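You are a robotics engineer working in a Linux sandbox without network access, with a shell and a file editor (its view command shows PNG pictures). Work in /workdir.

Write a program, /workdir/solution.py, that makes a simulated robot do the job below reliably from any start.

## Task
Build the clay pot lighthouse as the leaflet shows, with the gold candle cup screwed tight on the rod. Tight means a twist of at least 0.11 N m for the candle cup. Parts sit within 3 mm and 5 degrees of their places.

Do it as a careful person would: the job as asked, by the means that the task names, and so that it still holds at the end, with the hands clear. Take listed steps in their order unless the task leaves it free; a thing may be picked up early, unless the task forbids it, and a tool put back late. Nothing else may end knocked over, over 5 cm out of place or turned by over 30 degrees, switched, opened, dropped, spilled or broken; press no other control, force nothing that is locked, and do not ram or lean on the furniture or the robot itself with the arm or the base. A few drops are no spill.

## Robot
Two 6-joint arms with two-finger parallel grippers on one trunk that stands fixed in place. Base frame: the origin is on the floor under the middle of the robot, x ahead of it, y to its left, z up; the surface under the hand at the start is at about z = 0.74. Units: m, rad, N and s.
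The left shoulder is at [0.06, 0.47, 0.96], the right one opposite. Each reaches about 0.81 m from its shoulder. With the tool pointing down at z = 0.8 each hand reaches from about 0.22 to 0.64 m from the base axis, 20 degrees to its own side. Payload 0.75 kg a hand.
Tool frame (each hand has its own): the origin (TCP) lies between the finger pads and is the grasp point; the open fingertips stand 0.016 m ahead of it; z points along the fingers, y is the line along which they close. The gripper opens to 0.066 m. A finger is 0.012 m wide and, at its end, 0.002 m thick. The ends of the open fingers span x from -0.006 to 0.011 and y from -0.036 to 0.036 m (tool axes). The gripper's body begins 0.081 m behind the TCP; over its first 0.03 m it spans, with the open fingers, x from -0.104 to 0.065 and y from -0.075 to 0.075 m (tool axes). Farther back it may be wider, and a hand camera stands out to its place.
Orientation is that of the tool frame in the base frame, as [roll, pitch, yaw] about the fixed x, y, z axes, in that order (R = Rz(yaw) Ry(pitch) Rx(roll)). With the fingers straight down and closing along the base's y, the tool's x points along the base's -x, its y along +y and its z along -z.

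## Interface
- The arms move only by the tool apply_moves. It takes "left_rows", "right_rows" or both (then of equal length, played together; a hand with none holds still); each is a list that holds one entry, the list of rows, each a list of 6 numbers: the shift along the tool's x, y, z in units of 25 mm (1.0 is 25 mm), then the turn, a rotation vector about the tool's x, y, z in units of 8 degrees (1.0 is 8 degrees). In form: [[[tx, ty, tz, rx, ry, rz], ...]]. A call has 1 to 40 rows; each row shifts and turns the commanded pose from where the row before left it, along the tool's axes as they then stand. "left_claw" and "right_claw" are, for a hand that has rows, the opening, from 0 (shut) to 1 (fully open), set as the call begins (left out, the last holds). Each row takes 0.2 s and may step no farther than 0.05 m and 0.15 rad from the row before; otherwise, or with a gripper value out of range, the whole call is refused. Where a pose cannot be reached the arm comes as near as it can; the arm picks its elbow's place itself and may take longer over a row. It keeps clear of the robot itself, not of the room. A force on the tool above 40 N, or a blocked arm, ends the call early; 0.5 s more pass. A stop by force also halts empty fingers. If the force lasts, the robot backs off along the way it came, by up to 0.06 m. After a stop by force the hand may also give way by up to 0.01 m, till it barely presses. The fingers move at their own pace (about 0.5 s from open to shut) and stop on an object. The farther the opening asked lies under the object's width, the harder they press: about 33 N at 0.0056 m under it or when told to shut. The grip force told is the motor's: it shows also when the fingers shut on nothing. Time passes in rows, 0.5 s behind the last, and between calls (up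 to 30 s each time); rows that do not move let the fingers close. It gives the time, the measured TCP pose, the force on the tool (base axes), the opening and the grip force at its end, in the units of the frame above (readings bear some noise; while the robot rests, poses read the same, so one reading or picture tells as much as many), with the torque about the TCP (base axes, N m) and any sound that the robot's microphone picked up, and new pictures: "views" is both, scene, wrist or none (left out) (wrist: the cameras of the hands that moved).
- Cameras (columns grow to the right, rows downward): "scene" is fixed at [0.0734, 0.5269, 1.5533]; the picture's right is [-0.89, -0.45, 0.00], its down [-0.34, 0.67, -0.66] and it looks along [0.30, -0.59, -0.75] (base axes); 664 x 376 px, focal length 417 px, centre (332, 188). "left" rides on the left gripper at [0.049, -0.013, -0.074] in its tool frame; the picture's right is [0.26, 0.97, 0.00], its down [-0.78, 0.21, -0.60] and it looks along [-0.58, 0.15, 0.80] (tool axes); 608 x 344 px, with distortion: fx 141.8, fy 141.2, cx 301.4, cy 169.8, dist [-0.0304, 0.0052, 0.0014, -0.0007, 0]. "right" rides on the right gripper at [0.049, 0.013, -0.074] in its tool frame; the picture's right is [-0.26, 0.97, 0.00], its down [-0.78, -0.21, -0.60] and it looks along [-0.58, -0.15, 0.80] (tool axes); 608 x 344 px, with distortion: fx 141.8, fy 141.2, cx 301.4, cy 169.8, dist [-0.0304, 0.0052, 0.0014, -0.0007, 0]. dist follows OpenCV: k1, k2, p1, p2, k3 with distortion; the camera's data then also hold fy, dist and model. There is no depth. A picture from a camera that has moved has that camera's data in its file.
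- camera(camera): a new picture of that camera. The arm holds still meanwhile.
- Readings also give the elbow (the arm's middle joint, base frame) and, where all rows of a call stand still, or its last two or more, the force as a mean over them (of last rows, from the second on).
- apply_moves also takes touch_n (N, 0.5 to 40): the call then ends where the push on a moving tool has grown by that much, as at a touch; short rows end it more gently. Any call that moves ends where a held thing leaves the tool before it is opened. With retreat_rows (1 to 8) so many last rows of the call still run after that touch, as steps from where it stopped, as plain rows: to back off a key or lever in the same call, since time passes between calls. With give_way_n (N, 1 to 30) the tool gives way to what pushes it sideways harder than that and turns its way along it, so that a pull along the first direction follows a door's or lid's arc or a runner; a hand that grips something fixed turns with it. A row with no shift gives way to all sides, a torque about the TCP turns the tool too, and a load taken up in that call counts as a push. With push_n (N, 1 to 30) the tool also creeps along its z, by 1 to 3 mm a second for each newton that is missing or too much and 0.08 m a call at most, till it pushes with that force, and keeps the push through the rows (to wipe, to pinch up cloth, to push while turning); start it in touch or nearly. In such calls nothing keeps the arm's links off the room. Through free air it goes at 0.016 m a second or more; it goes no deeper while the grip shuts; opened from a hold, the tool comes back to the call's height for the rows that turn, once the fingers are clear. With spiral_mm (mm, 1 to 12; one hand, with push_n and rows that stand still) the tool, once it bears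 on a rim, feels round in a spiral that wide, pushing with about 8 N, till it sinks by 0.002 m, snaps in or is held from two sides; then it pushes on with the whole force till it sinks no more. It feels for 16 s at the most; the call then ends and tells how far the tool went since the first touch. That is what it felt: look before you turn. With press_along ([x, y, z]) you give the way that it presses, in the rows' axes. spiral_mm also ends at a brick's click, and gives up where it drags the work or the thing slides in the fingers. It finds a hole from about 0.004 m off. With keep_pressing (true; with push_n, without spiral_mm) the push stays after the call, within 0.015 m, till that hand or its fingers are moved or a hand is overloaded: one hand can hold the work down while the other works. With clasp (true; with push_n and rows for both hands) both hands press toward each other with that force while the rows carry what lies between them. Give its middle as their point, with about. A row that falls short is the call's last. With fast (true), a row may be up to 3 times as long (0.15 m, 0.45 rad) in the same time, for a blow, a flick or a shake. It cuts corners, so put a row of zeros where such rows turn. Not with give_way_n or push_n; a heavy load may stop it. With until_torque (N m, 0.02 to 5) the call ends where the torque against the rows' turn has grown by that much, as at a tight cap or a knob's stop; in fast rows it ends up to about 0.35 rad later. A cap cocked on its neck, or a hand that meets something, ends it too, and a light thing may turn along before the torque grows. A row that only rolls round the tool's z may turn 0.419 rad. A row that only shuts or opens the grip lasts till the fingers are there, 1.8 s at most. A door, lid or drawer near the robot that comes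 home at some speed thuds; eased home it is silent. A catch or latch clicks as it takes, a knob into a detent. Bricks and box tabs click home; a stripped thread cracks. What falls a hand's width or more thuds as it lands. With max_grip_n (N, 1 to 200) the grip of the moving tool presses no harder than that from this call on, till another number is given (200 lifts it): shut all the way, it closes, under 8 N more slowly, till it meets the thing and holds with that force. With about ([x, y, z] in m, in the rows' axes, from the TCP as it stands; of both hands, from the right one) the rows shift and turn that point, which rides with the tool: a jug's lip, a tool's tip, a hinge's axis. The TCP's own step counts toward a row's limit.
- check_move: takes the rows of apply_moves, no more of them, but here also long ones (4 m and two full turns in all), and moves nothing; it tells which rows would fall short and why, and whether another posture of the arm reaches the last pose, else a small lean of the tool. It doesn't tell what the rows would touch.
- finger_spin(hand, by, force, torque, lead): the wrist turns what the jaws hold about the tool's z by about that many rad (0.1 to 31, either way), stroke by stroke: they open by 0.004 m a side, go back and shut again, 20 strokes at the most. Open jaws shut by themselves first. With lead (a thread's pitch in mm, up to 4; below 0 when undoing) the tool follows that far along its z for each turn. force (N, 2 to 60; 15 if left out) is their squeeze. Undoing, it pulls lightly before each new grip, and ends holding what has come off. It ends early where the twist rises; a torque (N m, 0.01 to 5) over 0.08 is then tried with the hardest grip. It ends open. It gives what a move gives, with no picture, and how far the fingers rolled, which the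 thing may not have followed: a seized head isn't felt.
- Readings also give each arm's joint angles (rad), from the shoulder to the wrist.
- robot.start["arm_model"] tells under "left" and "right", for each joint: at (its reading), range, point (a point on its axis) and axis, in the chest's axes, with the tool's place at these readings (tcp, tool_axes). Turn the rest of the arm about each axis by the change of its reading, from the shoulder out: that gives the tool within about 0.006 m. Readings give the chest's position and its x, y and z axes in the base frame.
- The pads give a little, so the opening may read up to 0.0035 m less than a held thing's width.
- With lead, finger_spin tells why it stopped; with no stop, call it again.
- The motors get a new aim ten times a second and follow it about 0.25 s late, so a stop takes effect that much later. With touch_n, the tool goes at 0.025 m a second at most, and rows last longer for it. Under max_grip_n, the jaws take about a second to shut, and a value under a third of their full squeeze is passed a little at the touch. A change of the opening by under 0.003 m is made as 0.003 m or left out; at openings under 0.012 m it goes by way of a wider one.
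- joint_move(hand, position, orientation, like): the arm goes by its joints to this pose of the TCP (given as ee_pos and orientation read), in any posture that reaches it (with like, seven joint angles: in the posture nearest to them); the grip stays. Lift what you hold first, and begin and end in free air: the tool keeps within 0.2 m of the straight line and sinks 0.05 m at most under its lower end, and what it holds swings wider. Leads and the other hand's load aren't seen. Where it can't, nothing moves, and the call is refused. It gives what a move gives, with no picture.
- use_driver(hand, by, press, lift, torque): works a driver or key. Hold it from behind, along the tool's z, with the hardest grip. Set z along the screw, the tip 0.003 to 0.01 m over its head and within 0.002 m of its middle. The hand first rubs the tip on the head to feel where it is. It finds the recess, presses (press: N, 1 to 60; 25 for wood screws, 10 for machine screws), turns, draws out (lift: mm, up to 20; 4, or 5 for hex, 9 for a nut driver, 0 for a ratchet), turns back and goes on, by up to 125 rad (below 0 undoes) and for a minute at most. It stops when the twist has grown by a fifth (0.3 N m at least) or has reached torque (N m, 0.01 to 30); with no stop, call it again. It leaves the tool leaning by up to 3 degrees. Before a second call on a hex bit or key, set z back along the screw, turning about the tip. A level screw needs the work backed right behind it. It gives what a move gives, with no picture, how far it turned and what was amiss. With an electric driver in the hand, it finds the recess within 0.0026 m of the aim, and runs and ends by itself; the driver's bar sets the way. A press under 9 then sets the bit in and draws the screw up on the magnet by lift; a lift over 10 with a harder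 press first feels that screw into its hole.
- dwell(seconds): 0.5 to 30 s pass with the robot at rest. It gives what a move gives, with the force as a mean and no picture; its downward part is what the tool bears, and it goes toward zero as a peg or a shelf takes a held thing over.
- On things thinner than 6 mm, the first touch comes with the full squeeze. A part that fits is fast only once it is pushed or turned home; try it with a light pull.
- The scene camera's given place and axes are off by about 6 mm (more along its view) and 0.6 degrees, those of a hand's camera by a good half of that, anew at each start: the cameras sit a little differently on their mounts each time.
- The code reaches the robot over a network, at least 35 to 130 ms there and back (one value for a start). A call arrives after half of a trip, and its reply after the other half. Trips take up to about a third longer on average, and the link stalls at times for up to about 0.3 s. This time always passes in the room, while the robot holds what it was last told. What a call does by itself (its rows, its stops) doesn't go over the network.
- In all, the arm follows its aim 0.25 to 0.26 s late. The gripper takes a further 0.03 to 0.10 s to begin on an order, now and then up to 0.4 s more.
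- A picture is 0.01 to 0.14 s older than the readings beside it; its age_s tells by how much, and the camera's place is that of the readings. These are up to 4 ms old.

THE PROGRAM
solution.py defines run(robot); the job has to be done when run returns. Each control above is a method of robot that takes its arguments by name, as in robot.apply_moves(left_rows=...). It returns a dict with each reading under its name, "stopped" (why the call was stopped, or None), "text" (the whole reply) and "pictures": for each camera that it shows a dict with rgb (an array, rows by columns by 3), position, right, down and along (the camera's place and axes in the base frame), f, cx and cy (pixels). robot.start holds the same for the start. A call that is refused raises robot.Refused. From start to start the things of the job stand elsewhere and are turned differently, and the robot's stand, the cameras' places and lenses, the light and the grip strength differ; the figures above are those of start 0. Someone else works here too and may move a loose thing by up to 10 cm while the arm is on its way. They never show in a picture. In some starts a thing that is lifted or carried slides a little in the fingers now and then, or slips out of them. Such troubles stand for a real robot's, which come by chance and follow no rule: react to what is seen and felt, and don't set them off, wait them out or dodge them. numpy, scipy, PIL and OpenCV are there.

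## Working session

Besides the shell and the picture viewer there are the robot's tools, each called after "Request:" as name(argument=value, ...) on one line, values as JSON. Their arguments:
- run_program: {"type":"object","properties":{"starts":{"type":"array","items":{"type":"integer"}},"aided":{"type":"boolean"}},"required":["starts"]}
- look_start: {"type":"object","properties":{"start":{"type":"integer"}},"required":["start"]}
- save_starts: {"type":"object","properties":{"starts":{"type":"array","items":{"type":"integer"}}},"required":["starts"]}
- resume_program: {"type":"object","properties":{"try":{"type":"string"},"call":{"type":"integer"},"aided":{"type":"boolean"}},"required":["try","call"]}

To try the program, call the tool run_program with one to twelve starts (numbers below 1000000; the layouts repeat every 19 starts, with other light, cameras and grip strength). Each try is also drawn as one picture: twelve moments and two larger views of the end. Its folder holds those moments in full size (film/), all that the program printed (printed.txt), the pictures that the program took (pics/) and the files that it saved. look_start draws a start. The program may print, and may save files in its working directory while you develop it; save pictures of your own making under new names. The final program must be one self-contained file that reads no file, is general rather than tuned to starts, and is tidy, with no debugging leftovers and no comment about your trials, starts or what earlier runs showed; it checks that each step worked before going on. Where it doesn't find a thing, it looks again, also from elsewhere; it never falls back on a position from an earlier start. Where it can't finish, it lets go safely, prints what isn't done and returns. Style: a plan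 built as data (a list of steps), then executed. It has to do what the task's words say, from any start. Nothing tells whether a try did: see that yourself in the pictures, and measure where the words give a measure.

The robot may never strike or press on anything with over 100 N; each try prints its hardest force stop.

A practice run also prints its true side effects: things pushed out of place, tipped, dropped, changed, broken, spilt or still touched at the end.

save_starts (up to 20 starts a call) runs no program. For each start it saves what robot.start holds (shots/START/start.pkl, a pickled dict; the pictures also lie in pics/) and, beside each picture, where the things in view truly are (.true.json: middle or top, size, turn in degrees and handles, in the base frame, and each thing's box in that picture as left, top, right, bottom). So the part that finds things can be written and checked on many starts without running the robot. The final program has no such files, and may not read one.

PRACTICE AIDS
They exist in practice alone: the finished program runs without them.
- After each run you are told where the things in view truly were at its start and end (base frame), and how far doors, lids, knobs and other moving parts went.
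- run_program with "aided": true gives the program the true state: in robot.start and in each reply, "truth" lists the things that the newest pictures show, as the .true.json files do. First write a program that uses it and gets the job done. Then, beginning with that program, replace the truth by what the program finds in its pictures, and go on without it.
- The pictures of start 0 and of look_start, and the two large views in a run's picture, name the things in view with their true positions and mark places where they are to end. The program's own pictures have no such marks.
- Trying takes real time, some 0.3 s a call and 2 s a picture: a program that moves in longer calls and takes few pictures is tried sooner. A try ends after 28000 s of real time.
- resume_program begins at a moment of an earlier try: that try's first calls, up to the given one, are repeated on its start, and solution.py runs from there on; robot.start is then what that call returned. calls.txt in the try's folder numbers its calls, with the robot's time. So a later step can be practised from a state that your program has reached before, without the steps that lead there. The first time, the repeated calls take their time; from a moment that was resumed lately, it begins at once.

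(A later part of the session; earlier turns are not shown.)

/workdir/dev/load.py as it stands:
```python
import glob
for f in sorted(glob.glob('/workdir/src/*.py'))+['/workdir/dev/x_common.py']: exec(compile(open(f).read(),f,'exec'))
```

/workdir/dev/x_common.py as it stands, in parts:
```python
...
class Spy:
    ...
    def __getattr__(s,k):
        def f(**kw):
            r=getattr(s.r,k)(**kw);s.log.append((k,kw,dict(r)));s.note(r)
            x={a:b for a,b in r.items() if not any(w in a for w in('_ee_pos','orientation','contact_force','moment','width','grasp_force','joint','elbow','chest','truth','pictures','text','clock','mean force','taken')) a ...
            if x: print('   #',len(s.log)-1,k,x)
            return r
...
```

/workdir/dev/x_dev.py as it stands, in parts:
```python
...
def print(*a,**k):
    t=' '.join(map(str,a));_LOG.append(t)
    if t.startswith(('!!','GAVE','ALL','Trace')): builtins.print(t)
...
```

Request:
run_program(starts=[2,0,7], aided=true)

```text
start 2: the program ran to its end; ended at 462 s after 301 calls; force stops 0; side effects: tower cup is still touched; picture: runs/016_start2/film.png
truly, at the start (base frame, m): lighthouse base middle [0.425, -0.042, 0.83], turned -91.0 degrees; large red pot middle [0.504, 0.202, 0.777], turned 145.0 degrees; medium white pot middle [0.358, -0.183, 0.773], turned -37.0 degrees; small blue pot middle [0.308, -0.061, 0.769], turned 45.0 degrees; gallery saucer middle [0.47, -0.197, 0.755], turned 23.0 degrees; battery candle middle [0.532, -0.391, 0.756], turned 174.0 degrees; lantern tube middle [0.391, 0.116, 0.779], turned 28.0 degrees; lighthouse roof middle [0.414, -0.384, 0.761], turned -23.0 degrees; candle cup middle [0.402, 0.251, 0.751], turned -112.0 degrees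; lighthouse project board middle [0.505, -0.043, 0.744], turned -91.0 degrees; lighthouse leaflet middle [0.678, -0.046, 0.882], turned -91.0 degrees
truly, at the end (base frame, m): lighthouse base middle [0.416, -0.069, 0.83], turned -91.0 degrees; large red pot middle [0.416, -0.07, 0.797], turned 69.0 degrees; medium white pot middle [0.417, -0.069, 0.841], turned -32.0 degrees; small blue pot middle [0.417, -0.069, 0.877], turned 35.0 degrees; gallery saucer middle [0.417, -0.069, 0.903], turned 37.0 degrees; battery candle middle [0.532, -0.391, 0.756], turned 174.0 degrees; lantern tube middle [0.391, 0.116, 0.779], turned 28.0 degrees; lighthouse roof middle [0.414, -0.384, 0.761], turned -23.0 degrees; candle cup middle [0.305, 0.04, 0.84], turned 116.0 degrees; lighthouse project board middle [0.505, -0.043, 0.744], turned -91.0 degrees; lighthouse leaflet middle [0.678, -0.046, 0.882], turned -91.0 degrees
!! start the cup on the rod: there is no place to watch from @297
!! start the cup on the rod: there is no place to watch from @299
!! start the cup on the rod: there is no place to watch from @301
GAVE UP

start 0: the program ran to its end; ended at 609 s after 441 calls; force stops 1, the hardest at 40 N; side effects: none; picture: runs/016_start0/film.png
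truly, at the start (base frame, m): lighthouse base middle [0.48, -0.008, 0.83], turned -90.0 degrees; large red pot middle [0.46, 0.223, 0.777], turned -122.0 degrees; medium white pot middle [0.347, -0.324, 0.764], turned -108.0 degrees; small blue pot middle [0.595, 0.239, 0.769], turned -84.0 degrees; gallery saucer middle [0.563, -0.274, 0.754], turned 21.0 degrees; battery candle middle [0.361, -0.005, 0.765], turned 52.0 degrees; lantern tube middle [0.361, 0.087, 0.779], turned 3.0 degrees; lighthouse roof middle [0.443, -0.208, 0.77], turned 10.0 degrees; candle cup middle [0.441, 0.329, 0.751], turned -174.0 degrees; lighthouse project board middle [0.56, -0.008, 0.744], turned -90.0 degrees
truly, at the end (base frame, m): lighthouse base middle [0.355, -0.109, 0.83], turned 73.0 degrees; large red pot middle [0.355, -0.108, 0.797], turned -70.0 degrees; medium white pot middle [0.355, -0.108, 0.841], turned -42.0 degrees; small blue pot middle [0.355, -0.109, 0.877], turned 40.0 degrees; gallery saucer middle [0.355, -0.109, 0.903], turned -167.0 degrees; battery candle middle [0.361, -0.005, 0.765], turned 52.0 degrees; lantern tube middle [0.361, 0.087, 0.779], turned 3.0 degrees; lighthouse roof middle [0.443, -0.208, 0.77], turned 10.0 degrees; candle cup middle [0.355, -0.109, 0.918], turned -119.0 degrees; lighthouse project board middle [0.56, -0.008, 0.744], turned -90.0 degrees; lighthouse leaflet middle [0.734, -0.008, 0.882], turned -90.0 degrees
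!! set up the base: stopped in row 6 (right hand): the force on the tool passed its limit at 40 N (the readings are from after the stop); the commanded pose is now the measured one @35

start 7: the program ran to its end; ended at 384 s after 246 calls; force stops 0; side effects: tower cup is still touched; picture: runs/016_start7/film.png
truly, at the start (base frame, m): lighthouse base middle [0.41, 0.045, 0.83], turned 152.0 degrees; large red pot middle [0.435, 0.299, 0.777], turned -23.0 degrees; medium white pot middle [0.368, -0.276, 0.764], turned 101.0 degrees; small blue pot middle [0.317, 0.387, 0.76], turned 135.0 degrees; gallery saucer middle [0.462, -0.223, 0.754], turned -171.0 degrees; battery candle middle [0.349, 0.163, 0.765], turned -2.0 degrees; lantern tube middle [0.289, 0.062, 0.779], turned -176.0 degrees; lighthouse roof middle [0.387, -0.087, 0.77], turned -78.0 degrees; candle cup middle [0.28, -0.067, 0.76], turned -10.0 degrees; lighthouse project board middle [0.46, 0.042, 0.744], turned -90.0 degrees; lighthouse leaflet middle [0.634, 0.042, 0.882], turned -90.0 degrees; teal t-shirt middle [0.428, -0.489, 0.772], its own corners (two of the hem, then the upper outer ends) [[0.403, -0.516, 0.741], [0.413, -0.457, 0.741], [0.398, -0.398, 0.741], [0.472, -0.533, 0.741]], the middle of its top edge [0.443, -0.465, 0.801], 19% lying open
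truly, at the end (base frame, m): lighthouse base middle [0.399, 0.062, 0.83], turned 151.0 degrees; large red pot middle [0.4, 0.062, 0.797], turned 71.0 degrees; medium white pot middle [0.4, 0.062, 0.841], turned 36.0 degrees; small blue pot middle [0.4, 0.062, 0.877], turned -138.0 degrees; gallery saucer middle [0.4, 0.062, 0.903], turned -54.0 degrees; battery candle middle [0.349, 0.163, 0.765], turned -2.0 degrees; lantern tube middle [0.289, 0.062, 0.779], turned -176.0 degrees; lighthouse roof middle [0.451, -0.073, 0.77], turned -79.0 degrees; candle cup middle [0.282, -0.069, 0.834], turned -12.0 degrees; lighthouse project board middle [0.46, 0.042, 0.744], turned -90.0 degrees; teal t-shirt middle [0.428, -0.489, 0.772], its own corners (two of the hem, then the upper outer ends) [[0.403, -0.516, 0.741], [0.413, -0.457, 0.741], [0.398, -0.398, 0.741], [0.472, -0.533, 0.741]], the middle of its top edge [0.443, -0.465, 0.801], 19% lying open; lighthouse leaflet middle [0.634, 0.042, 0.882], turned -90.0 degrees
!! start the cup on the rod: there is no place to watch from @242
!! start the cup on the rod: there is no place to watch from @244
!! start the cup on the rod: there is no place to watch from @246
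GAVE UP
```

```bash
cd /workdir; cut -c1-210 runs/016_start0/dev.txt | head -90
```

```text
== 0 find the parts @0 t=0.0
  truth  | err bas4 red4 whi6 blu5 sau8 cup4 can3 tub3 roo5
== 1 set up the base @12 t=20.9
  pick base right lean 25 turn 0 score 1.90 @12
   look 15 approach r:blu+1.00/1 r:red+0.97/1 r:bas+0.94/2 r:tub+0.94/1
   look 23 pick r:blu+0.95/0 r:bas+0.94/0 r:red+0.98/1 r:tub+0.93/0
   look 31 pick r:bas+0.87/1
   look 34 check_hold r:bas+0.92/0 r:blu+1.00/0 r:red+0.97/1 r:tub+0.92/2
      base vs base est [0.0 0.0 0.0] true [0.0 0.0 0.0] tilt 2.3/3 inhand [48.7 0.9 116.0] [-23.9 -0.3 -52.1] w 0.0056
  set_down base [ 0.418 -0.089  0.749] @34
   # 35 apply_moves {'stopped': 'stopped in row 6 (right hand): the force on the tool passed its limit at 40 N (the readings are from after the stop); the commanded pose is now the measured one', 'stops so far'
!! set up the base: stopped in row 6 (right hand): the force on the tool passed its limit at 40 N (the readings are from after the stop); the commanded pose is now the measured one @35
   # 36 joint_move {'stops so far': '1, the hardest at 40 N'}
   # 37 apply_moves {'stops so far': '1, the hardest at 40 N'}
  set_down base [ 0.354 -0.106  0.749] @37
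   # 38 apply_moves {'stops so far': '1, the hardest at 40 N'}
   # 39 apply_moves {'stops so far': '1, the hardest at 40 N'}
   look 39 check_hold r:bas-0.42/0+0.88/25 r:tub+0.83/0 r:roo+0.86/1
      base vs base est [0.0 0.0 0.0] true [0.0 0.0 0.0] tilt 7.3/7 inhand [31.0 -0.0 122.1] [-15.0 -0.0 -55.3] w 0.0056
   # 40 apply_moves {'stops so far': '1, the hardest at 40 N'}
   # 41 apply_moves {'stops so far': '1, the hardest at 40 N'}
   look 41 check_hold r:bas+0.90/0 r:roo+0.87/2
      base vs base est [0.0 0.0 0.0] true [0.0 0.0 0.0] tilt 1.8/2 inhand [31.0 -0.0 122.3] [-15.0 -0.0 -55.3] w 0.0056
   # 42 apply_moves {'stops so far': '1, the hardest at 40 N'}
   # 43 apply_moves {'stops so far': '1, the hardest at 40 N'}
   release base foot -0.2 true [0.749, 0.91] @43
   # 44 apply_moves {'stops so far': '1, the hardest at 40 N'}
   # 45 apply_moves {'stops so far': '1, the hardest at 40 N'}
   # 46 apply_moves {'stops so far': '1, the hardest at 40 N'}
   # 47 apply_moves {'stops so far': '1, the hardest at 40 N'}
   look 47 set_down r:tub+1.00/0 r:can+0.90/0 r:red+0.93/1 r:bas+0.92/6 r:roo+0.89/6
  truth  | err bas2 red3 whi6 blu4 sau8 cup4 can2 tub2 roo5
== 2 put on the red pot @47 t=77.1
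  pick red left lean 30 turn 50 score 1.59 @47
   # 48 apply_moves {'stops so far': '1, the hardest at 40 N'}
   # 49 apply_moves {'stops so far': '1, the hardest at 40 N'}
   # 50 apply_moves {'stops so far': '1, the hardest at 40 N'}
   look 50 approach l:blu+1.00/0 l:red+0.89/2 l:cup+0.98/0
   # 51 apply_moves {'stops so far': '1, the hardest at 40 N'}
   # 52 apply_moves {'stops so far': '1, the hardest at 40 N'}
   # 53 apply_moves {'stops so far': '1, the hardest at 40 N'}
   # 54 apply_moves {'stops so far': '1, the hardest at 40 N'}
   # 55 apply_moves {'stops so far': '1, the hardest at 40 N'}
   # 56 apply_moves {'stops so far': '1, the hardest at 40 N'}
   look 56 pick l:blu+0.91/0 l:red+0.99/7 l:cup+0.96/0
   # 57 apply_moves {'stops so far': '1, the hardest at 40 N'}
   # 58 apply_moves {'stops so far': '1, the hardest at 40 N'}
   # 59 apply_moves {'stops so far': '1, the hardest at 40 N'}
   # 60 apply_moves {'stops so far': '1, the hardest at 40 N'}
   # 61 apply_moves {'stops so far': '1, the hardest at 40 N'}
   look 61 pick l:red+1.00/1
   # 62 apply_moves {'stops so far': '1, the hardest at 40 N'}
   # 63 apply_moves {'stops so far': '1, the hardest at 40 N'}
   # 64 apply_moves {'stops so far': '1, the hardest at 40 N'}
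   look 64 check_hold l:red+0.99/0 l:cup+1.00/0
      red vs base est [103.7 327.8 17.2] true [107.0 326.0 17.0] tilt 0.5/0 inhand [26.6 0.2 56.1] [-28.9 -0.2 -49.5] w 0.0488
   # 65 apply_moves {'stops so far': '1, the hardest at 40 N'}
   look 65 watch r:sau+1.00/0 r:whi+1.00/2 r:roo+0.91/1 r:bas+0.90/2
      red vs base est [104.0 327.6 17.6] true [107.0 326.0 17.0] tilt 0.5/0 inhand [26.6 0.2 56.1] [-28.9 -0.2 -49.5] w 0.0488
   # 66 apply_moves {'stops so far': '1, the hardest at 40 N'}
   # 67 apply_moves {'stops so far': '1, the hardest at 40 N'}
   look 67 watch r:bas+0.84/6 r:tub+0.91/10 r:can+1.00/0 r:roo+0.98/2
      red vs base est [104.3 326.9 19.9] true [108.0 325.0 20.0] tilt 0.5/0 inhand [26.6 0.2 56.1] [-28.9 -0.2 -49.5] w 0.0488
   # 68 apply_moves {'stops so far': '1, the hardest at 40 N'}
   # 69 apply_moves {'stops so far': '1, the hardest at 40 N'}
   look 69 check_hold l:red+1.00/1 l:whi+0.93/2 l:bas+0.93/4 r:bas+0.87/2 r:tub+0.81/3 r:can+0.94/0 r:red+1.00/3 r:roo+0.96/1
      red vs base est [2.2 0.2 141.0] true [3.0 -1.0 140.0] tilt 1.2/1 inhand [26.6 0.2 56.1] [-28.7 -0.2 -49.6] w 0.0488
   # 70 apply_moves {'stops so far': '1, the hardest at 40 N'}
   # 71 apply_moves {'stops so far': '1, the hardest at 40 N'}
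   look 71 check_hold l:red+1.00/1 l:bas+0.87/2 r:bas+0.83/5 r:red+0.97/1
      red vs base est [0.7 -0.5 78.3] true [2.0 -2.0 77.0] tilt 0.6/0 inhand [26.7 0.3 56.1] [-28.8 -0.3 -49.5] w 0.0488
   # 72 apply_moves {'stops so far': '1, the hardest at 40 N'}
   # 73 apply_moves {'stops so far': '1, the hardest at 40 N'}
   # 74 apply_moves {'stops so far': '1, the hardest at 40 N'}
   look 74 check_hold l:red+1.00/0 l:bas+0.78/1 r:bas+0.82/11 r:red+0.99/9
      red vs base est [0.6 -1.0 65.3] true [1.0 -2.0 64.0] tilt 0.1/1 inhand [26.7 0.3 56.2] [-28.9 -0.3 -49.5] w 0.0488
   # 75 apply_moves {'stops so far': '1, the hardest at 40 N'}
   # 76 apply_moves {'stops so far': '1, the hardest at 40 N'}
   # 77 apply_moves {'stops so far': '1, the hardest at 40 N'}
   # 78 apply_moves {'stops so far': '1, the hardest at 40 N'}
   # 79 apply_moves {'stops so far': '1, the hardest at 40 N'}
   # 80 apply_moves {'stops so far': '1, the hardest at 40 N'}
   # 81 apply_moves {'stops so far': '1, the hardest at 40 N'}
   look 81 check_hold l:red+1.00/0 l:bas+0.85/4 r:bas+0.85/7 r:red+0.99/2
      red vs base est [-0.8 0.3 58.5] true [0.0 -1.0 57.0] tilt 1.0/1 inhand [26.7 0.3 56.2] [-28.9 -0.3 -49.5] w 0.0488
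   # 82 apply_moves {'stops so far': '1, the hardest at 40 N'}
   # 83 apply_moves {'stops so far': '1, the hardest at 40 N'}
   # 84 apply_moves {'stops so far': '1, the hardest at 40 N'}
   # 85 apply_moves {'stops so far': '1, the hardest at 40 N'}
   # 86 apply_moves {'stops so far': '1, the hardest at 40 N'}
```

View /workdir/runs/016_start0/film.png

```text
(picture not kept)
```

```bash
cd /workdir && sed -i "s/'mean force','taken'))/'mean force','taken','stops so far'))/" dev/x_common.py && grep -v "stops so far" runs/016_start0/dev.txt | cut -c1-170 | grep -v "^   look.*\(watch\|approach\|pick\)" | sed -n 28,140p; python3 - <<'E'
exec(open('/workdir/dev/load.py').read())
L=pickle.load(open('/workdir/runs/016_start0/log.pkl','rb'))
for i in range(31,39):
    k,kw,r=L[i];print(i,k,len(kw.get('right_rows',[[]])[0]),r['right_ee_pos'],r['right_joint angles'],r['right_contact_force'],r['right_moment'],r['left_ee_pos'])
print(np.array(L[35][1]['right_rows'][0]))
last=None
for i,(k,kw,r) in enumerate(L):
    for t in r.get('truth',[]) or []:
        if t['name']=='lighthouse base' and t['yaw']!=last: print(i,t['yaw'],end='; ');last=t['yaw']
E
```

```text
      red vs base est [0.6 -1.0 65.3] true [1.0 -2.0 64.0] tilt 0.1/1 inhand [26.7 0.3 56.2] [-28.9 -0.3 -49.5] w 0.0488
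   look 81 check_hold l:red+1.00/0 l:bas+0.85/4 r:bas+0.85/7 r:red+0.99/2
      red vs base est [-0.8 0.3 58.5] true [0.0 -1.0 57.0] tilt 1.0/1 inhand [26.7 0.3 56.2] [-28.9 -0.3 -49.5] w 0.0488
   look 88 check_hold l:red+1.00/0 l:bas+0.80/0 r:bas+0.86/5 r:red+0.96/1
      red vs base est [0.6 -0.2 57.6] true [1.0 -1.0 56.0] tilt 1.0/1 inhand [26.7 0.3 56.2] [-28.9 -0.3 -49.5] w 0.0488
   look 95 check_hold l:red+1.00/0 l:bas+0.84/0 r:bas+0.87/5 r:red+0.99/1
      red vs base est [0.0 -0.8 59.4] true [0.0 -2.0 57.0] tilt 0.8/0 inhand [26.7 0.3 56.2] [-28.9 -0.3 -49.5] w 0.0488
   dip False moved [0.9 -1.7 0.4] left 7.9 @104
   look 107 check_hold l:red+1.00/2 l:bas+0.88/0 r:bas+0.87/6 r:red+0.99/2
      red vs base est [0.6 -3.7 64.2] true [1.0 -4.0 62.0] tilt 0.3/1 inhand [26.8 0.3 56.1] [-29.1 -0.3 -49.4] w 0.0488
   look 110 check_hold l:red+1.00/0 l:bas+0.82/0 r:bas+0.85/6 r:red+0.99/1
      red vs base est [0.3 -0.5 64.2] true [1.0 -1.0 62.0] tilt 1.1/0 inhand [26.8 0.3 56.1] [-29.1 -0.2 -49.4] w 0.0488
   dip False moved [0.3 -1.3 -6.9] left 6.6 @114
   look 117 check_hold l:red+0.99/0 l:bas+0.81/1 r:bas+0.90/4 r:red+1.00/1
      red vs base est [0.6 -1.7 62.4] true [1.0 -2.0 60.0] tilt 1.0/0 inhand [26.8 0.3 56.1] [-29.1 -0.2 -49.4] w 0.0488
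   look 124 check_hold l:red+1.00/0 l:bas+0.78/0 r:bas+0.89/3 r:red+0.99/0
      red vs base est [1.3 1.6 64.8] true [2.0 1.0 62.0] tilt 1.7/1 inhand [26.9 0.3 56.1] [-29.1 -0.2 -49.3] w 0.0488
   look 131 check_hold l:red+1.00/0 l:bas+0.83/0 r:bas+0.88/2 r:red+1.00/1
      red vs base est [0.7 -1.2 66.2] true [1.0 -2.0 64.0] tilt 0.6/0 inhand [26.9 0.3 56.1] [-29.1 -0.3 -49.4] w 0.0488
   look 138 check_hold l:red+1.00/0 l:bas+0.81/1 r:bas+0.90/1 r:red+1.00/1
      red vs base est [2.0 -0.4 64.0] true [2.0 -1.0 62.0] tilt 1.6/1 inhand [26.9 0.3 56.1] [-29.1 -0.3 -49.3] w 0.0488
   dip True moved [-0.5 1.1 -13.8] left -1.6 @143
   look 144 check_hold l:red+1.00/0 l:bas+0.75/1 r:bas+0.90/0 r:red+0.92/3
      red vs base est [0.1 2.0 48.6] true [0.0 2.0 46.0] tilt 2.8/2 inhand [26.9 0.3 56.1] [-29.1 -0.2 -49.3] w 0.0488
   release red foot 21.0 true [0.769, 0.825] @150
   look 154 check_seat l:bas+0.76/6 l:red+0.96/1 r:bas+0.88/6 r:red+1.00/11
red: 0.4 mm off the axis, +1.0 mm high, 0.8 degrees
  truth red[1.0 -1.0]z20t0 | err bas3 red3 whi7 blu5 sau8 cup4 can3 tub2 roo5
== 3 put on the white pot @154 t=197.1
  pick white right lean 15 turn 90 score 1.75 @154
   look 170 check_hold r:whi+0.84/2 r:red+1.00/0 r:bas+0.72/21 r:roo+0.95/9 r:sau+0.88/5
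      white vs base est [-4.7 -216.3 5.9] true [-8.0 -217.0 5.0] tilt 1.3/0 inhand [10.7 0.1 48.4] [-15.6 -0.1 -55.1] w 0.0437
      white vs base est [-4.2 -216.1 6.2] true [-7.0 -217.0 5.0] tilt 1.2/0 inhand [10.7 0.1 48.4] [-15.6 -0.1 -55.1] w 0.0436
      white vs base est [-3.4 -215.8 7.6] true [-7.0 -216.0 6.0] tilt 1.3/0 inhand [10.7 0.1 48.4] [-15.6 -0.1 -55.1] w 0.0436
   look 175 check_hold r:whi+0.97/2 r:tub+1.00/2 r:can+0.83/2 r:bas+0.85/2 r:red+0.99/8 r:roo+0.95/4 r:sau+0.91/1 l:sau+0.75/0 l:bas+0.95/3 l:red+1.00/1 l:whi+0.87/9 l:ca
      white vs base est [-2.2 -1.3 132.5] true [-2.0 -1.0 132.0] tilt 0.8/2 inhand [10.8 0.1 48.2] [-15.6 -0.3 -55.1] w 0.0436
   look 177 check_hold r:whi+0.99/1 r:bas+0.87/2 r:red+0.94/1 l:bas+0.93/1 l:red+1.00/1 l:whi+0.96/4
      white vs base est [0.5 0.4 80.0] true [1.0 1.0 79.0] tilt 0.4/1 inhand [10.8 0.1 48.1] [-15.6 -0.5 -55.1] w 0.0436
   look 180 check_hold r:whi+0.99/1 r:bas+0.87/1 r:red+0.90/3 l:bas+0.93/1 l:whi+0.79/2 l:red+1.00/0
      white vs base est [0.0 1.1 65.6] true [0.0 1.0 65.0] tilt 0.4/1 inhand [10.8 0.1 48.2] [-15.7 -0.5 -55.1] w 0.0436
   look 182 check_hold r:whi+0.98/1 r:bas+0.83/1 r:red+0.97/1 l:bas+0.95/1 l:whi+0.86/3 l:red+1.00/0
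      white vs base est [0.6 0.2 64.4] true [1.0 0.0 64.0] tilt 0.4/1 inhand [10.9 0.1 48.1] [-15.7 -0.4 -55.1] w 0.0436
   dip True moved [-1.2 -1.4 -11.6] left -1.9 @186
   look 187 check_hold r:whi-0.99/40+0.98/0 r:bas+0.83/13 r:red+0.97/3 l:bas+0.95/1 l:whi+0.87/4 l:red+1.00/0
      white vs base est [-1.0 -2.0 52.8] true [-1.0 -2.0 52.0] tilt 3.4/3 inhand [12.1 0.3 47.6] [-17.6 -0.7 -54.5] w 0.0436
   release white foot 68.4 true [0.817, 0.865] @191
   look 195 check_seat l:whi+0.98/0 l:bas+0.94/0 l:red+1.00/0 r:whi+0.97/4 r:bas+0.82/10 r:red+0.94/1
white: 1.7 mm off the axis, +0.5 mm high, 0.5 degrees
  truth red[1.0 -1.0]z20t0 white[1.0 1.0]z68t0 | err bas3 red3 whi3 blu4 sau6 cup4 can2 tub2 roo4
== 4 put on the blue pot @195 t=261.2
  pick blue left lean 25 turn -30 score 1.76 @195
   look 214 check_hold l:blu+0.97/0
      blue vs base est [238.6 347.4 7.6] true [243.0 346.0 6.0] tilt 1.6/2 inhand [15.2 -0.8 41.7] [-24.2 1.8 -51.9] w 0.0371
      blue vs base est [238.7 347.3 8.1] true [243.0 346.0 7.0] tilt 1.6/1 inhand [15.2 -0.8 41.7] [-24.2 1.8 -51.9] w 0.0371
      blue vs base est [240.0 347.3 11.5] true [244.0 345.0 10.0] tilt 1.4/1 inhand [15.2 -0.8 41.7] [-24.2 1.8 -51.9] w 0.0371
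   look 219 check_hold l:blu+0.98/1 l:whi+0.98/5 l:bas+0.84/2 l:red+0.82/1 r:whi+0.99/1 r:bas+0.83/5 r:red+1.00/1 r:can+0.94/0 r:tub+0.83/0 r:blu+0.96/5 r:roo+0.95/1 r:sa
      blue vs base est [2.7 0.7 132.6] true [3.0 1.0 132.0] tilt 0.0/0 inhand [15.3 -0.9 41.8] [-24.1 2.2 -51.9] w 0.0371
   look 221 check_hold l:blu+0.98/1 l:whi+0.99/5 l:bas+0.80/1 l:red+0.94/2 r:whi+0.92/0 r:bas+0.84/5 r:red+1.00/0 r:blu+0.98/1
      blue vs base est [0.9 -0.7 89.0] true [1.0 0.0 88.0] tilt 0.8/1 inhand [15.3 -0.8 41.8] [-24.2 2.0 -51.9] w 0.0371
   look 224 check_hold l:blu+1.00/0 l:whi+0.95/1 l:bas+0.86/10 l:red+0.84/2 r:whi+0.94/1 r:bas+0.86/3 r:blu+0.98/2 r:red+1.00/1
      blue vs base est [0.0 1.3 69.5] true [0.0 2.0 69.0] tilt 0.5/0 inhand [15.3 -0.8 41.8] [-24.2 1.8 -51.9] w 0.0371
   look 231 check_hold l:blu+1.00/0 l:whi+0.96/2 l:bas+0.82/7 l:red+0.90/2 r:whi+0.93/0 r:bas+0.85/2 r:blu+0.96/1 r:red+1.00/0
      blue vs base est [0.5 0.5 68.8] true [0.0 1.0 68.0] tilt 0.4/0 inhand [15.3 -0.8 41.8] [-24.2 1.8 -51.9] w 0.0371
   look 238 check_hold l:blu+1.00/0 l:whi+0.96/0 l:bas+0.77/3 l:red+0.93/0 r:whi+0.94/0 r:bas+0.83/4 r:blu+0.89/1 r:red+1.00/1
      blue vs base est [-1.1 0.4 68.4] true [-1.0 1.0 68.0] tilt 0.4/0 inhand [15.3 -0.8 41.8] [-24.2 1.8 -51.9] w 0.0371
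   look 245 check_hold l:blu+1.00/0 l:whi+0.96/1 l:bas+0.88/7 l:red+0.83/1 r:whi+0.93/0 r:bas+0.86/2 r:blu+0.95/2 r:red+1.00/0
      blue vs base est [0.2 0.4 67.0] true [0.0 1.0 66.0] tilt 0.5/0 inhand [15.3 -0.8 41.8] [-24.2 1.8 -51.9] w 0.0371
   dip True moved [0.2 0.5 -8.7] left -0.2 @252
   look 253 check_hold l:blu+1.00/0 l:whi+0.97/0 l:bas+0.78/22 l:red+0.90/1 r:whi+0.97/1 r:bas+0.84/3 r:blu+0.96/1 r:red+1.00/1
      blue vs base est [0.5 0.4 58.4] true [0.0 1.0 58.0] tilt 1.1/0 inhand [15.3 -0.8 41.8] [-24.2 1.8 -51.9] w 0.0371
   release blue foot 111.7 true [0.859, 0.902] @257
   look 261 check_seat l:blu+0.89/0 l:whi+0.92/1 l:bas+0.76/22 l:red+0.94/2 r:whi+0.98/3 r:bas+0.90/4 r:blu+0.99/0 r:red+1.00/0
blue: 0.5 mm off the axis, +0.3 mm high, 1.0 degrees
  truth red[0.0 -1.0]z20t0 white[0.0 -1.0]z68t0 blue[-1.0 -1.0]z108t0 | err bas2 red3 whi3 blu3 sau6 cup4 can2 tub2 roo4
== 5 put on the saucer @261 t=346.6
  pick saucer right lean 10 turn 0 score 1.87 @261
   look 282 check_hold r:sau+0.99/0
      saucer vs base est [216.4 -161.2 -4.6] true [215.0 -165.0 -4.0] tilt 16.3/16 inhand [3.6 0.0 23.0] [-9.3 -0.5 -56.5] w 0.0585
      saucer vs base est [216.5 -160.9 -4.2] true [215.0 -165.0 -4.0] tilt 16.2/16 inhand [3.6 0.0 23.0] [-9.3 -0.5 -56.5] w 0.0585
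      saucer vs base est [217.6 -161.6 -1.9] true [216.0 -165.0 -2.0] tilt 16.2/16 inhand [3.6 0.0 23.0] [-9.3 -0.5 -56.5] w 0.0585
   look 287 check_hold r:sau+0.99/16 r:blu+1.00/1 r:can+0.89/1 r:whi+0.95/5 r:bas+0.95/7 r:red+0.85/1 r:roo+0.88/7 l:blu+0.89/1 l:whi+0.98/0 l:roo+0.94/0 l:bas+0.80/3 l:s
      saucer vs base est [-3.4 1.4 111.5] true [-4.0 0.0 111.0] tilt 1.5/1 inhand [4.1 0.1 23.0] [-10.5 -0.3 -56.3] w 0.0583
   look 289 check_hold r:sau+1.00/1 r:blu+1.00/1 r:whi+0.94/6 r:bas+0.95/2 r:red+0.88/2 l:blu+0.81/1 l:whi+1.00/0 l:bas+0.83/3 l:sau+0.98/2 l:red+1.00/1
      saucer vs base est [-0.4 -0.8 108.6] true [-1.0 -2.0 108.0] tilt 0.6/1 inhand [4.2 0.1 23.0] [-10.6 -0.4 -56.3] w 0.0583
   look 292 check_hold r:sau+0.94/1 r:blu+0.98/1 r:whi+0.94/4 r:bas+0.94/13 r:red+0.82/0 l:blu+0.80/0 l:sau+0.98/2 l:whi+1.00/0 l:bas+0.85/4 l:red+1.00/0
      saucer vs base est [-1.5 -0.1 91.3] true [-2.0 0.0 91.0] tilt 0.4/0 inhand [4.3 0.0 22.9] [-10.7 -0.2 -56.3] w 0.0583
   look 299 check_hold r:sau+0.96/0 r:blu+1.00/1 r:whi+0.98/2 r:bas+0.94/3 r:red+0.86/0 l:blu+0.83/0 l:sau+0.98/1 l:whi+0.98/0 l:bas+0.90/2 l:red+1.00/1
      saucer vs base est [0.5 0.7 90.9] true [0.0 0.0 90.0] tilt 0.2/0 inhand [4.3 0.0 22.9] [-10.8 -0.1 -56.3] w 0.0583
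   dip True moved [-1.6 -0.7 -12.4] left -3.0 @302
   look 303 check_hold r:sau+0.95/0 r:blu+1.00/0 r:whi+0.96/3 r:bas+0.94/4 r:red+0.91/0 l:blu+0.88/0 l:sau+0.84/1 l:whi+0.97/0 l:bas+0.88/1 l:red+1.00/0
      saucer vs base est [-0.8 0.2 78.7] true [-1.0 0.0 78.0] tilt 1.7/1 inhand [4.3 0.0 23.0] [-10.9 -0.0 -56.3] w 0.0583
   release saucer foot 148.4 true [0.897, 0.909] @305
   look 309 check_seat l:blu+0.97/0 l:sau+0.86/4 l:whi+0.98/0 l:bas+0.89/5 l:red+1.00/0 r:sau+0.86/14 r:blu+1.00/13 r:whi+1.00/5 r:bas+0.96/6 r:red+0.92/2
saucer: 1.5 mm off the axis, +1.3 mm high, 0.6 degrees
  truth red[0.0 -1.0]z20t0 white[0.0 -1.0]z68t0 blue[-1.0 -1.0]z108t0 saucer[-1.0 0.0]z148t0 | err bas2 red2 whi2 blu3 sau2 cup4 can2 tub2 roo4
== 6 start the cup on the rod @309 t=409.4
  pick cup left lean 36 turn 115 score 1.49 @309
   look 331 check_hold l:cup+0.97/1
      cup vs base est [83.2 437.7 -7.5] true [88.0 437.0 -8.0] tilt 0.9/1 inhand [10.3 0.1 28.1] [-33.1 -0.5 -46.8] w 0.0427
  set_down cup [ 0.483 -0.062  0.749] @331
   look 333 check_hold l:cup+1.00/3 l:roo+0.84/1
      cup vs base est [131.7 41.2 9.4] true [132.0 39.0 9.0] tilt 1.3/2 inhand [10.3 0.3 28.4] [-33.3 -0.7 -46.6] w 0.0427
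   look 335 check_hold l:cup+1.00/0 l:roo+0.71/1
      cup vs base est [130.6 40.1 -48.1] true [131.0 38.0 -49.0] tilt 1.7/2 inhand [10.3 0.3 28.3] [-33.2 -0.7 -46.7] w 0.0427
   release cup foot 0.1 true [0.749, 0.773] @340
   look 344 set_down l:cup+0.90/3 l:roo+0.69/0
  pick cup right lean 0 turn 0 score 1.34 @344
   look 363 check_hold r:cup+0.85/3 r:can+0.93/3 r:tub+0.95/4 r:roo+0.94/5
      cup vs base est [132.6 42.4 16.4] true [133.0 40.0 15.0] tilt 1.6/1 inhand [4.4 -0.0 27.2] [0.1 0.0 -57.3] w 0.0428
  set_down cup [ 0.483 -0.102  0.749] @363
   look 365 check_hold r:cup+0.88/0 r:roo+0.93/2 r:can+0.90/1 r:tub+1.00/4
      cup vs base est [129.1 2.9 1.4] true [129.0 1.0 0.0] tilt 0.1/1 inhand [4.5 -0.0 27.1] [-0.1 0.1 -57.3] w 0.0428
   look 367 check_hold r:cup+0.84/1 r:roo+0.94/1
31 apply_moves 1 [0.4753, -0.0091, 0.8739] [0.852, 0.756, 0.0, 1.091, -0.061, 0.871, -0.051] [-4.1, -3.6, 1.1] [0.14, -0.1, -0.01] [0.3294, 0.3605, 1.0184]
32 apply_moves 5 [0.475, -0.0092, 0.8724] [0.852, 0.757, 0.0, 1.091, -0.054, 0.871, -0.056] [1.0, 1.1, 6.3] [-0.25, 0.16, -0.01] [0.3293, 0.3605, 1.0186]
33 apply_moves 14 [0.4781, -0.0084, 0.942] [0.848, 0.756, 0.0, 0.848, -0.044, 1.161, -0.065] [7.1, 8.0, -10.7] [0.1, -0.19, 0.0] [0.3293, 0.3605, 1.0188]
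34 apply_moves 1 [0.4781, -0.0086, 0.9428] [0.848, 0.754, 0.0, 0.848, -0.044, 1.161, -0.065] [6.3, 7.9, -10.9] [0.1, -0.18, 0.0] [0.3292, 0.3606, 1.0188]
35 apply_moves 15 [0.461, -0.0319, 0.8885] [0.841, 0.74, 0.0, 1.035, -0.042, 1.094, -0.063] [-7.8, -9.3, -5.3] [0.16, -0.23, 0.0] [0.3292, 0.3605, 1.019]
36 joint_move 0 [0.4597, -0.0335, 0.883] [0.841, 0.747, 0.0, 1.04, -0.042, 1.096, -0.063] [2.4, 3.4, -2.4] [-0.12, 0.12, -0.02] [0.3292, 0.3606, 1.019]
37 apply_moves 0 [0.4592, -0.0335, 0.8821] [0.841, 0.747, 0.0, 1.04, -0.042, 1.096, -0.063] [2.0, 1.8, -3.7] [-0.12, 0.12, 0.03] [0.3293, 0.3606, 1.019]
38 apply_moves 16 [0.3492, -0.1169, 0.9508] [0.792, 0.195, 0.0, 1.733, 0.264, 0.935, -0.843] [7.2, 6.6, -5.5] [-0.2, 0.15, 0.01] [0.3293, 0.3605, 1.0191]
[[ 0.552  0.088  1.244 -0.031  0.395 -0.001]
 [ 0.192 -0.028 -0.244  0.005 -0.022  0.007]
 [ 0.22  -0.04  -0.224  0.019 -0.018  0.   ]
 [ 0.24  -0.024 -0.22   0.005 -0.018  0.006]
 [ 0.264 -0.02  -0.22   0.004 -0.017  0.006]
 [ 0.28  -0.016 -0.212  0.004 -0.017  0.007]
 [ 0.3   -0.016 -0.212  0.004 -0.017  0.006]
 [ 0.32  -0.012 -0.204  0.004 -0.017  0.006]
 [ 0.336 -0.012 -0.196  0.004 -0.016  0.006]
 [ 0.356 -0.004 -0.196  0.004 -0.016  0.006]
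 [ 0.376 -0.004 -0.184  0.003 -0.016  0.006]
 [ 0.392 -0.004 -0.184  0.003 -0.016  0.006]
 [ 0.244  0.004 -0.104  0.002 -0.009  0.004]
 [ 0.116 -0.    -0.048  0.001 -0.004  0.001]
 [ 0.052 -0.    -0.02   0.    -0.002  0.001]]
0 -90.0; 35 -89.0; 38 -59.0; 42 -61.0; 43 -60.0; 436 76.0; 437 73.0; 
```

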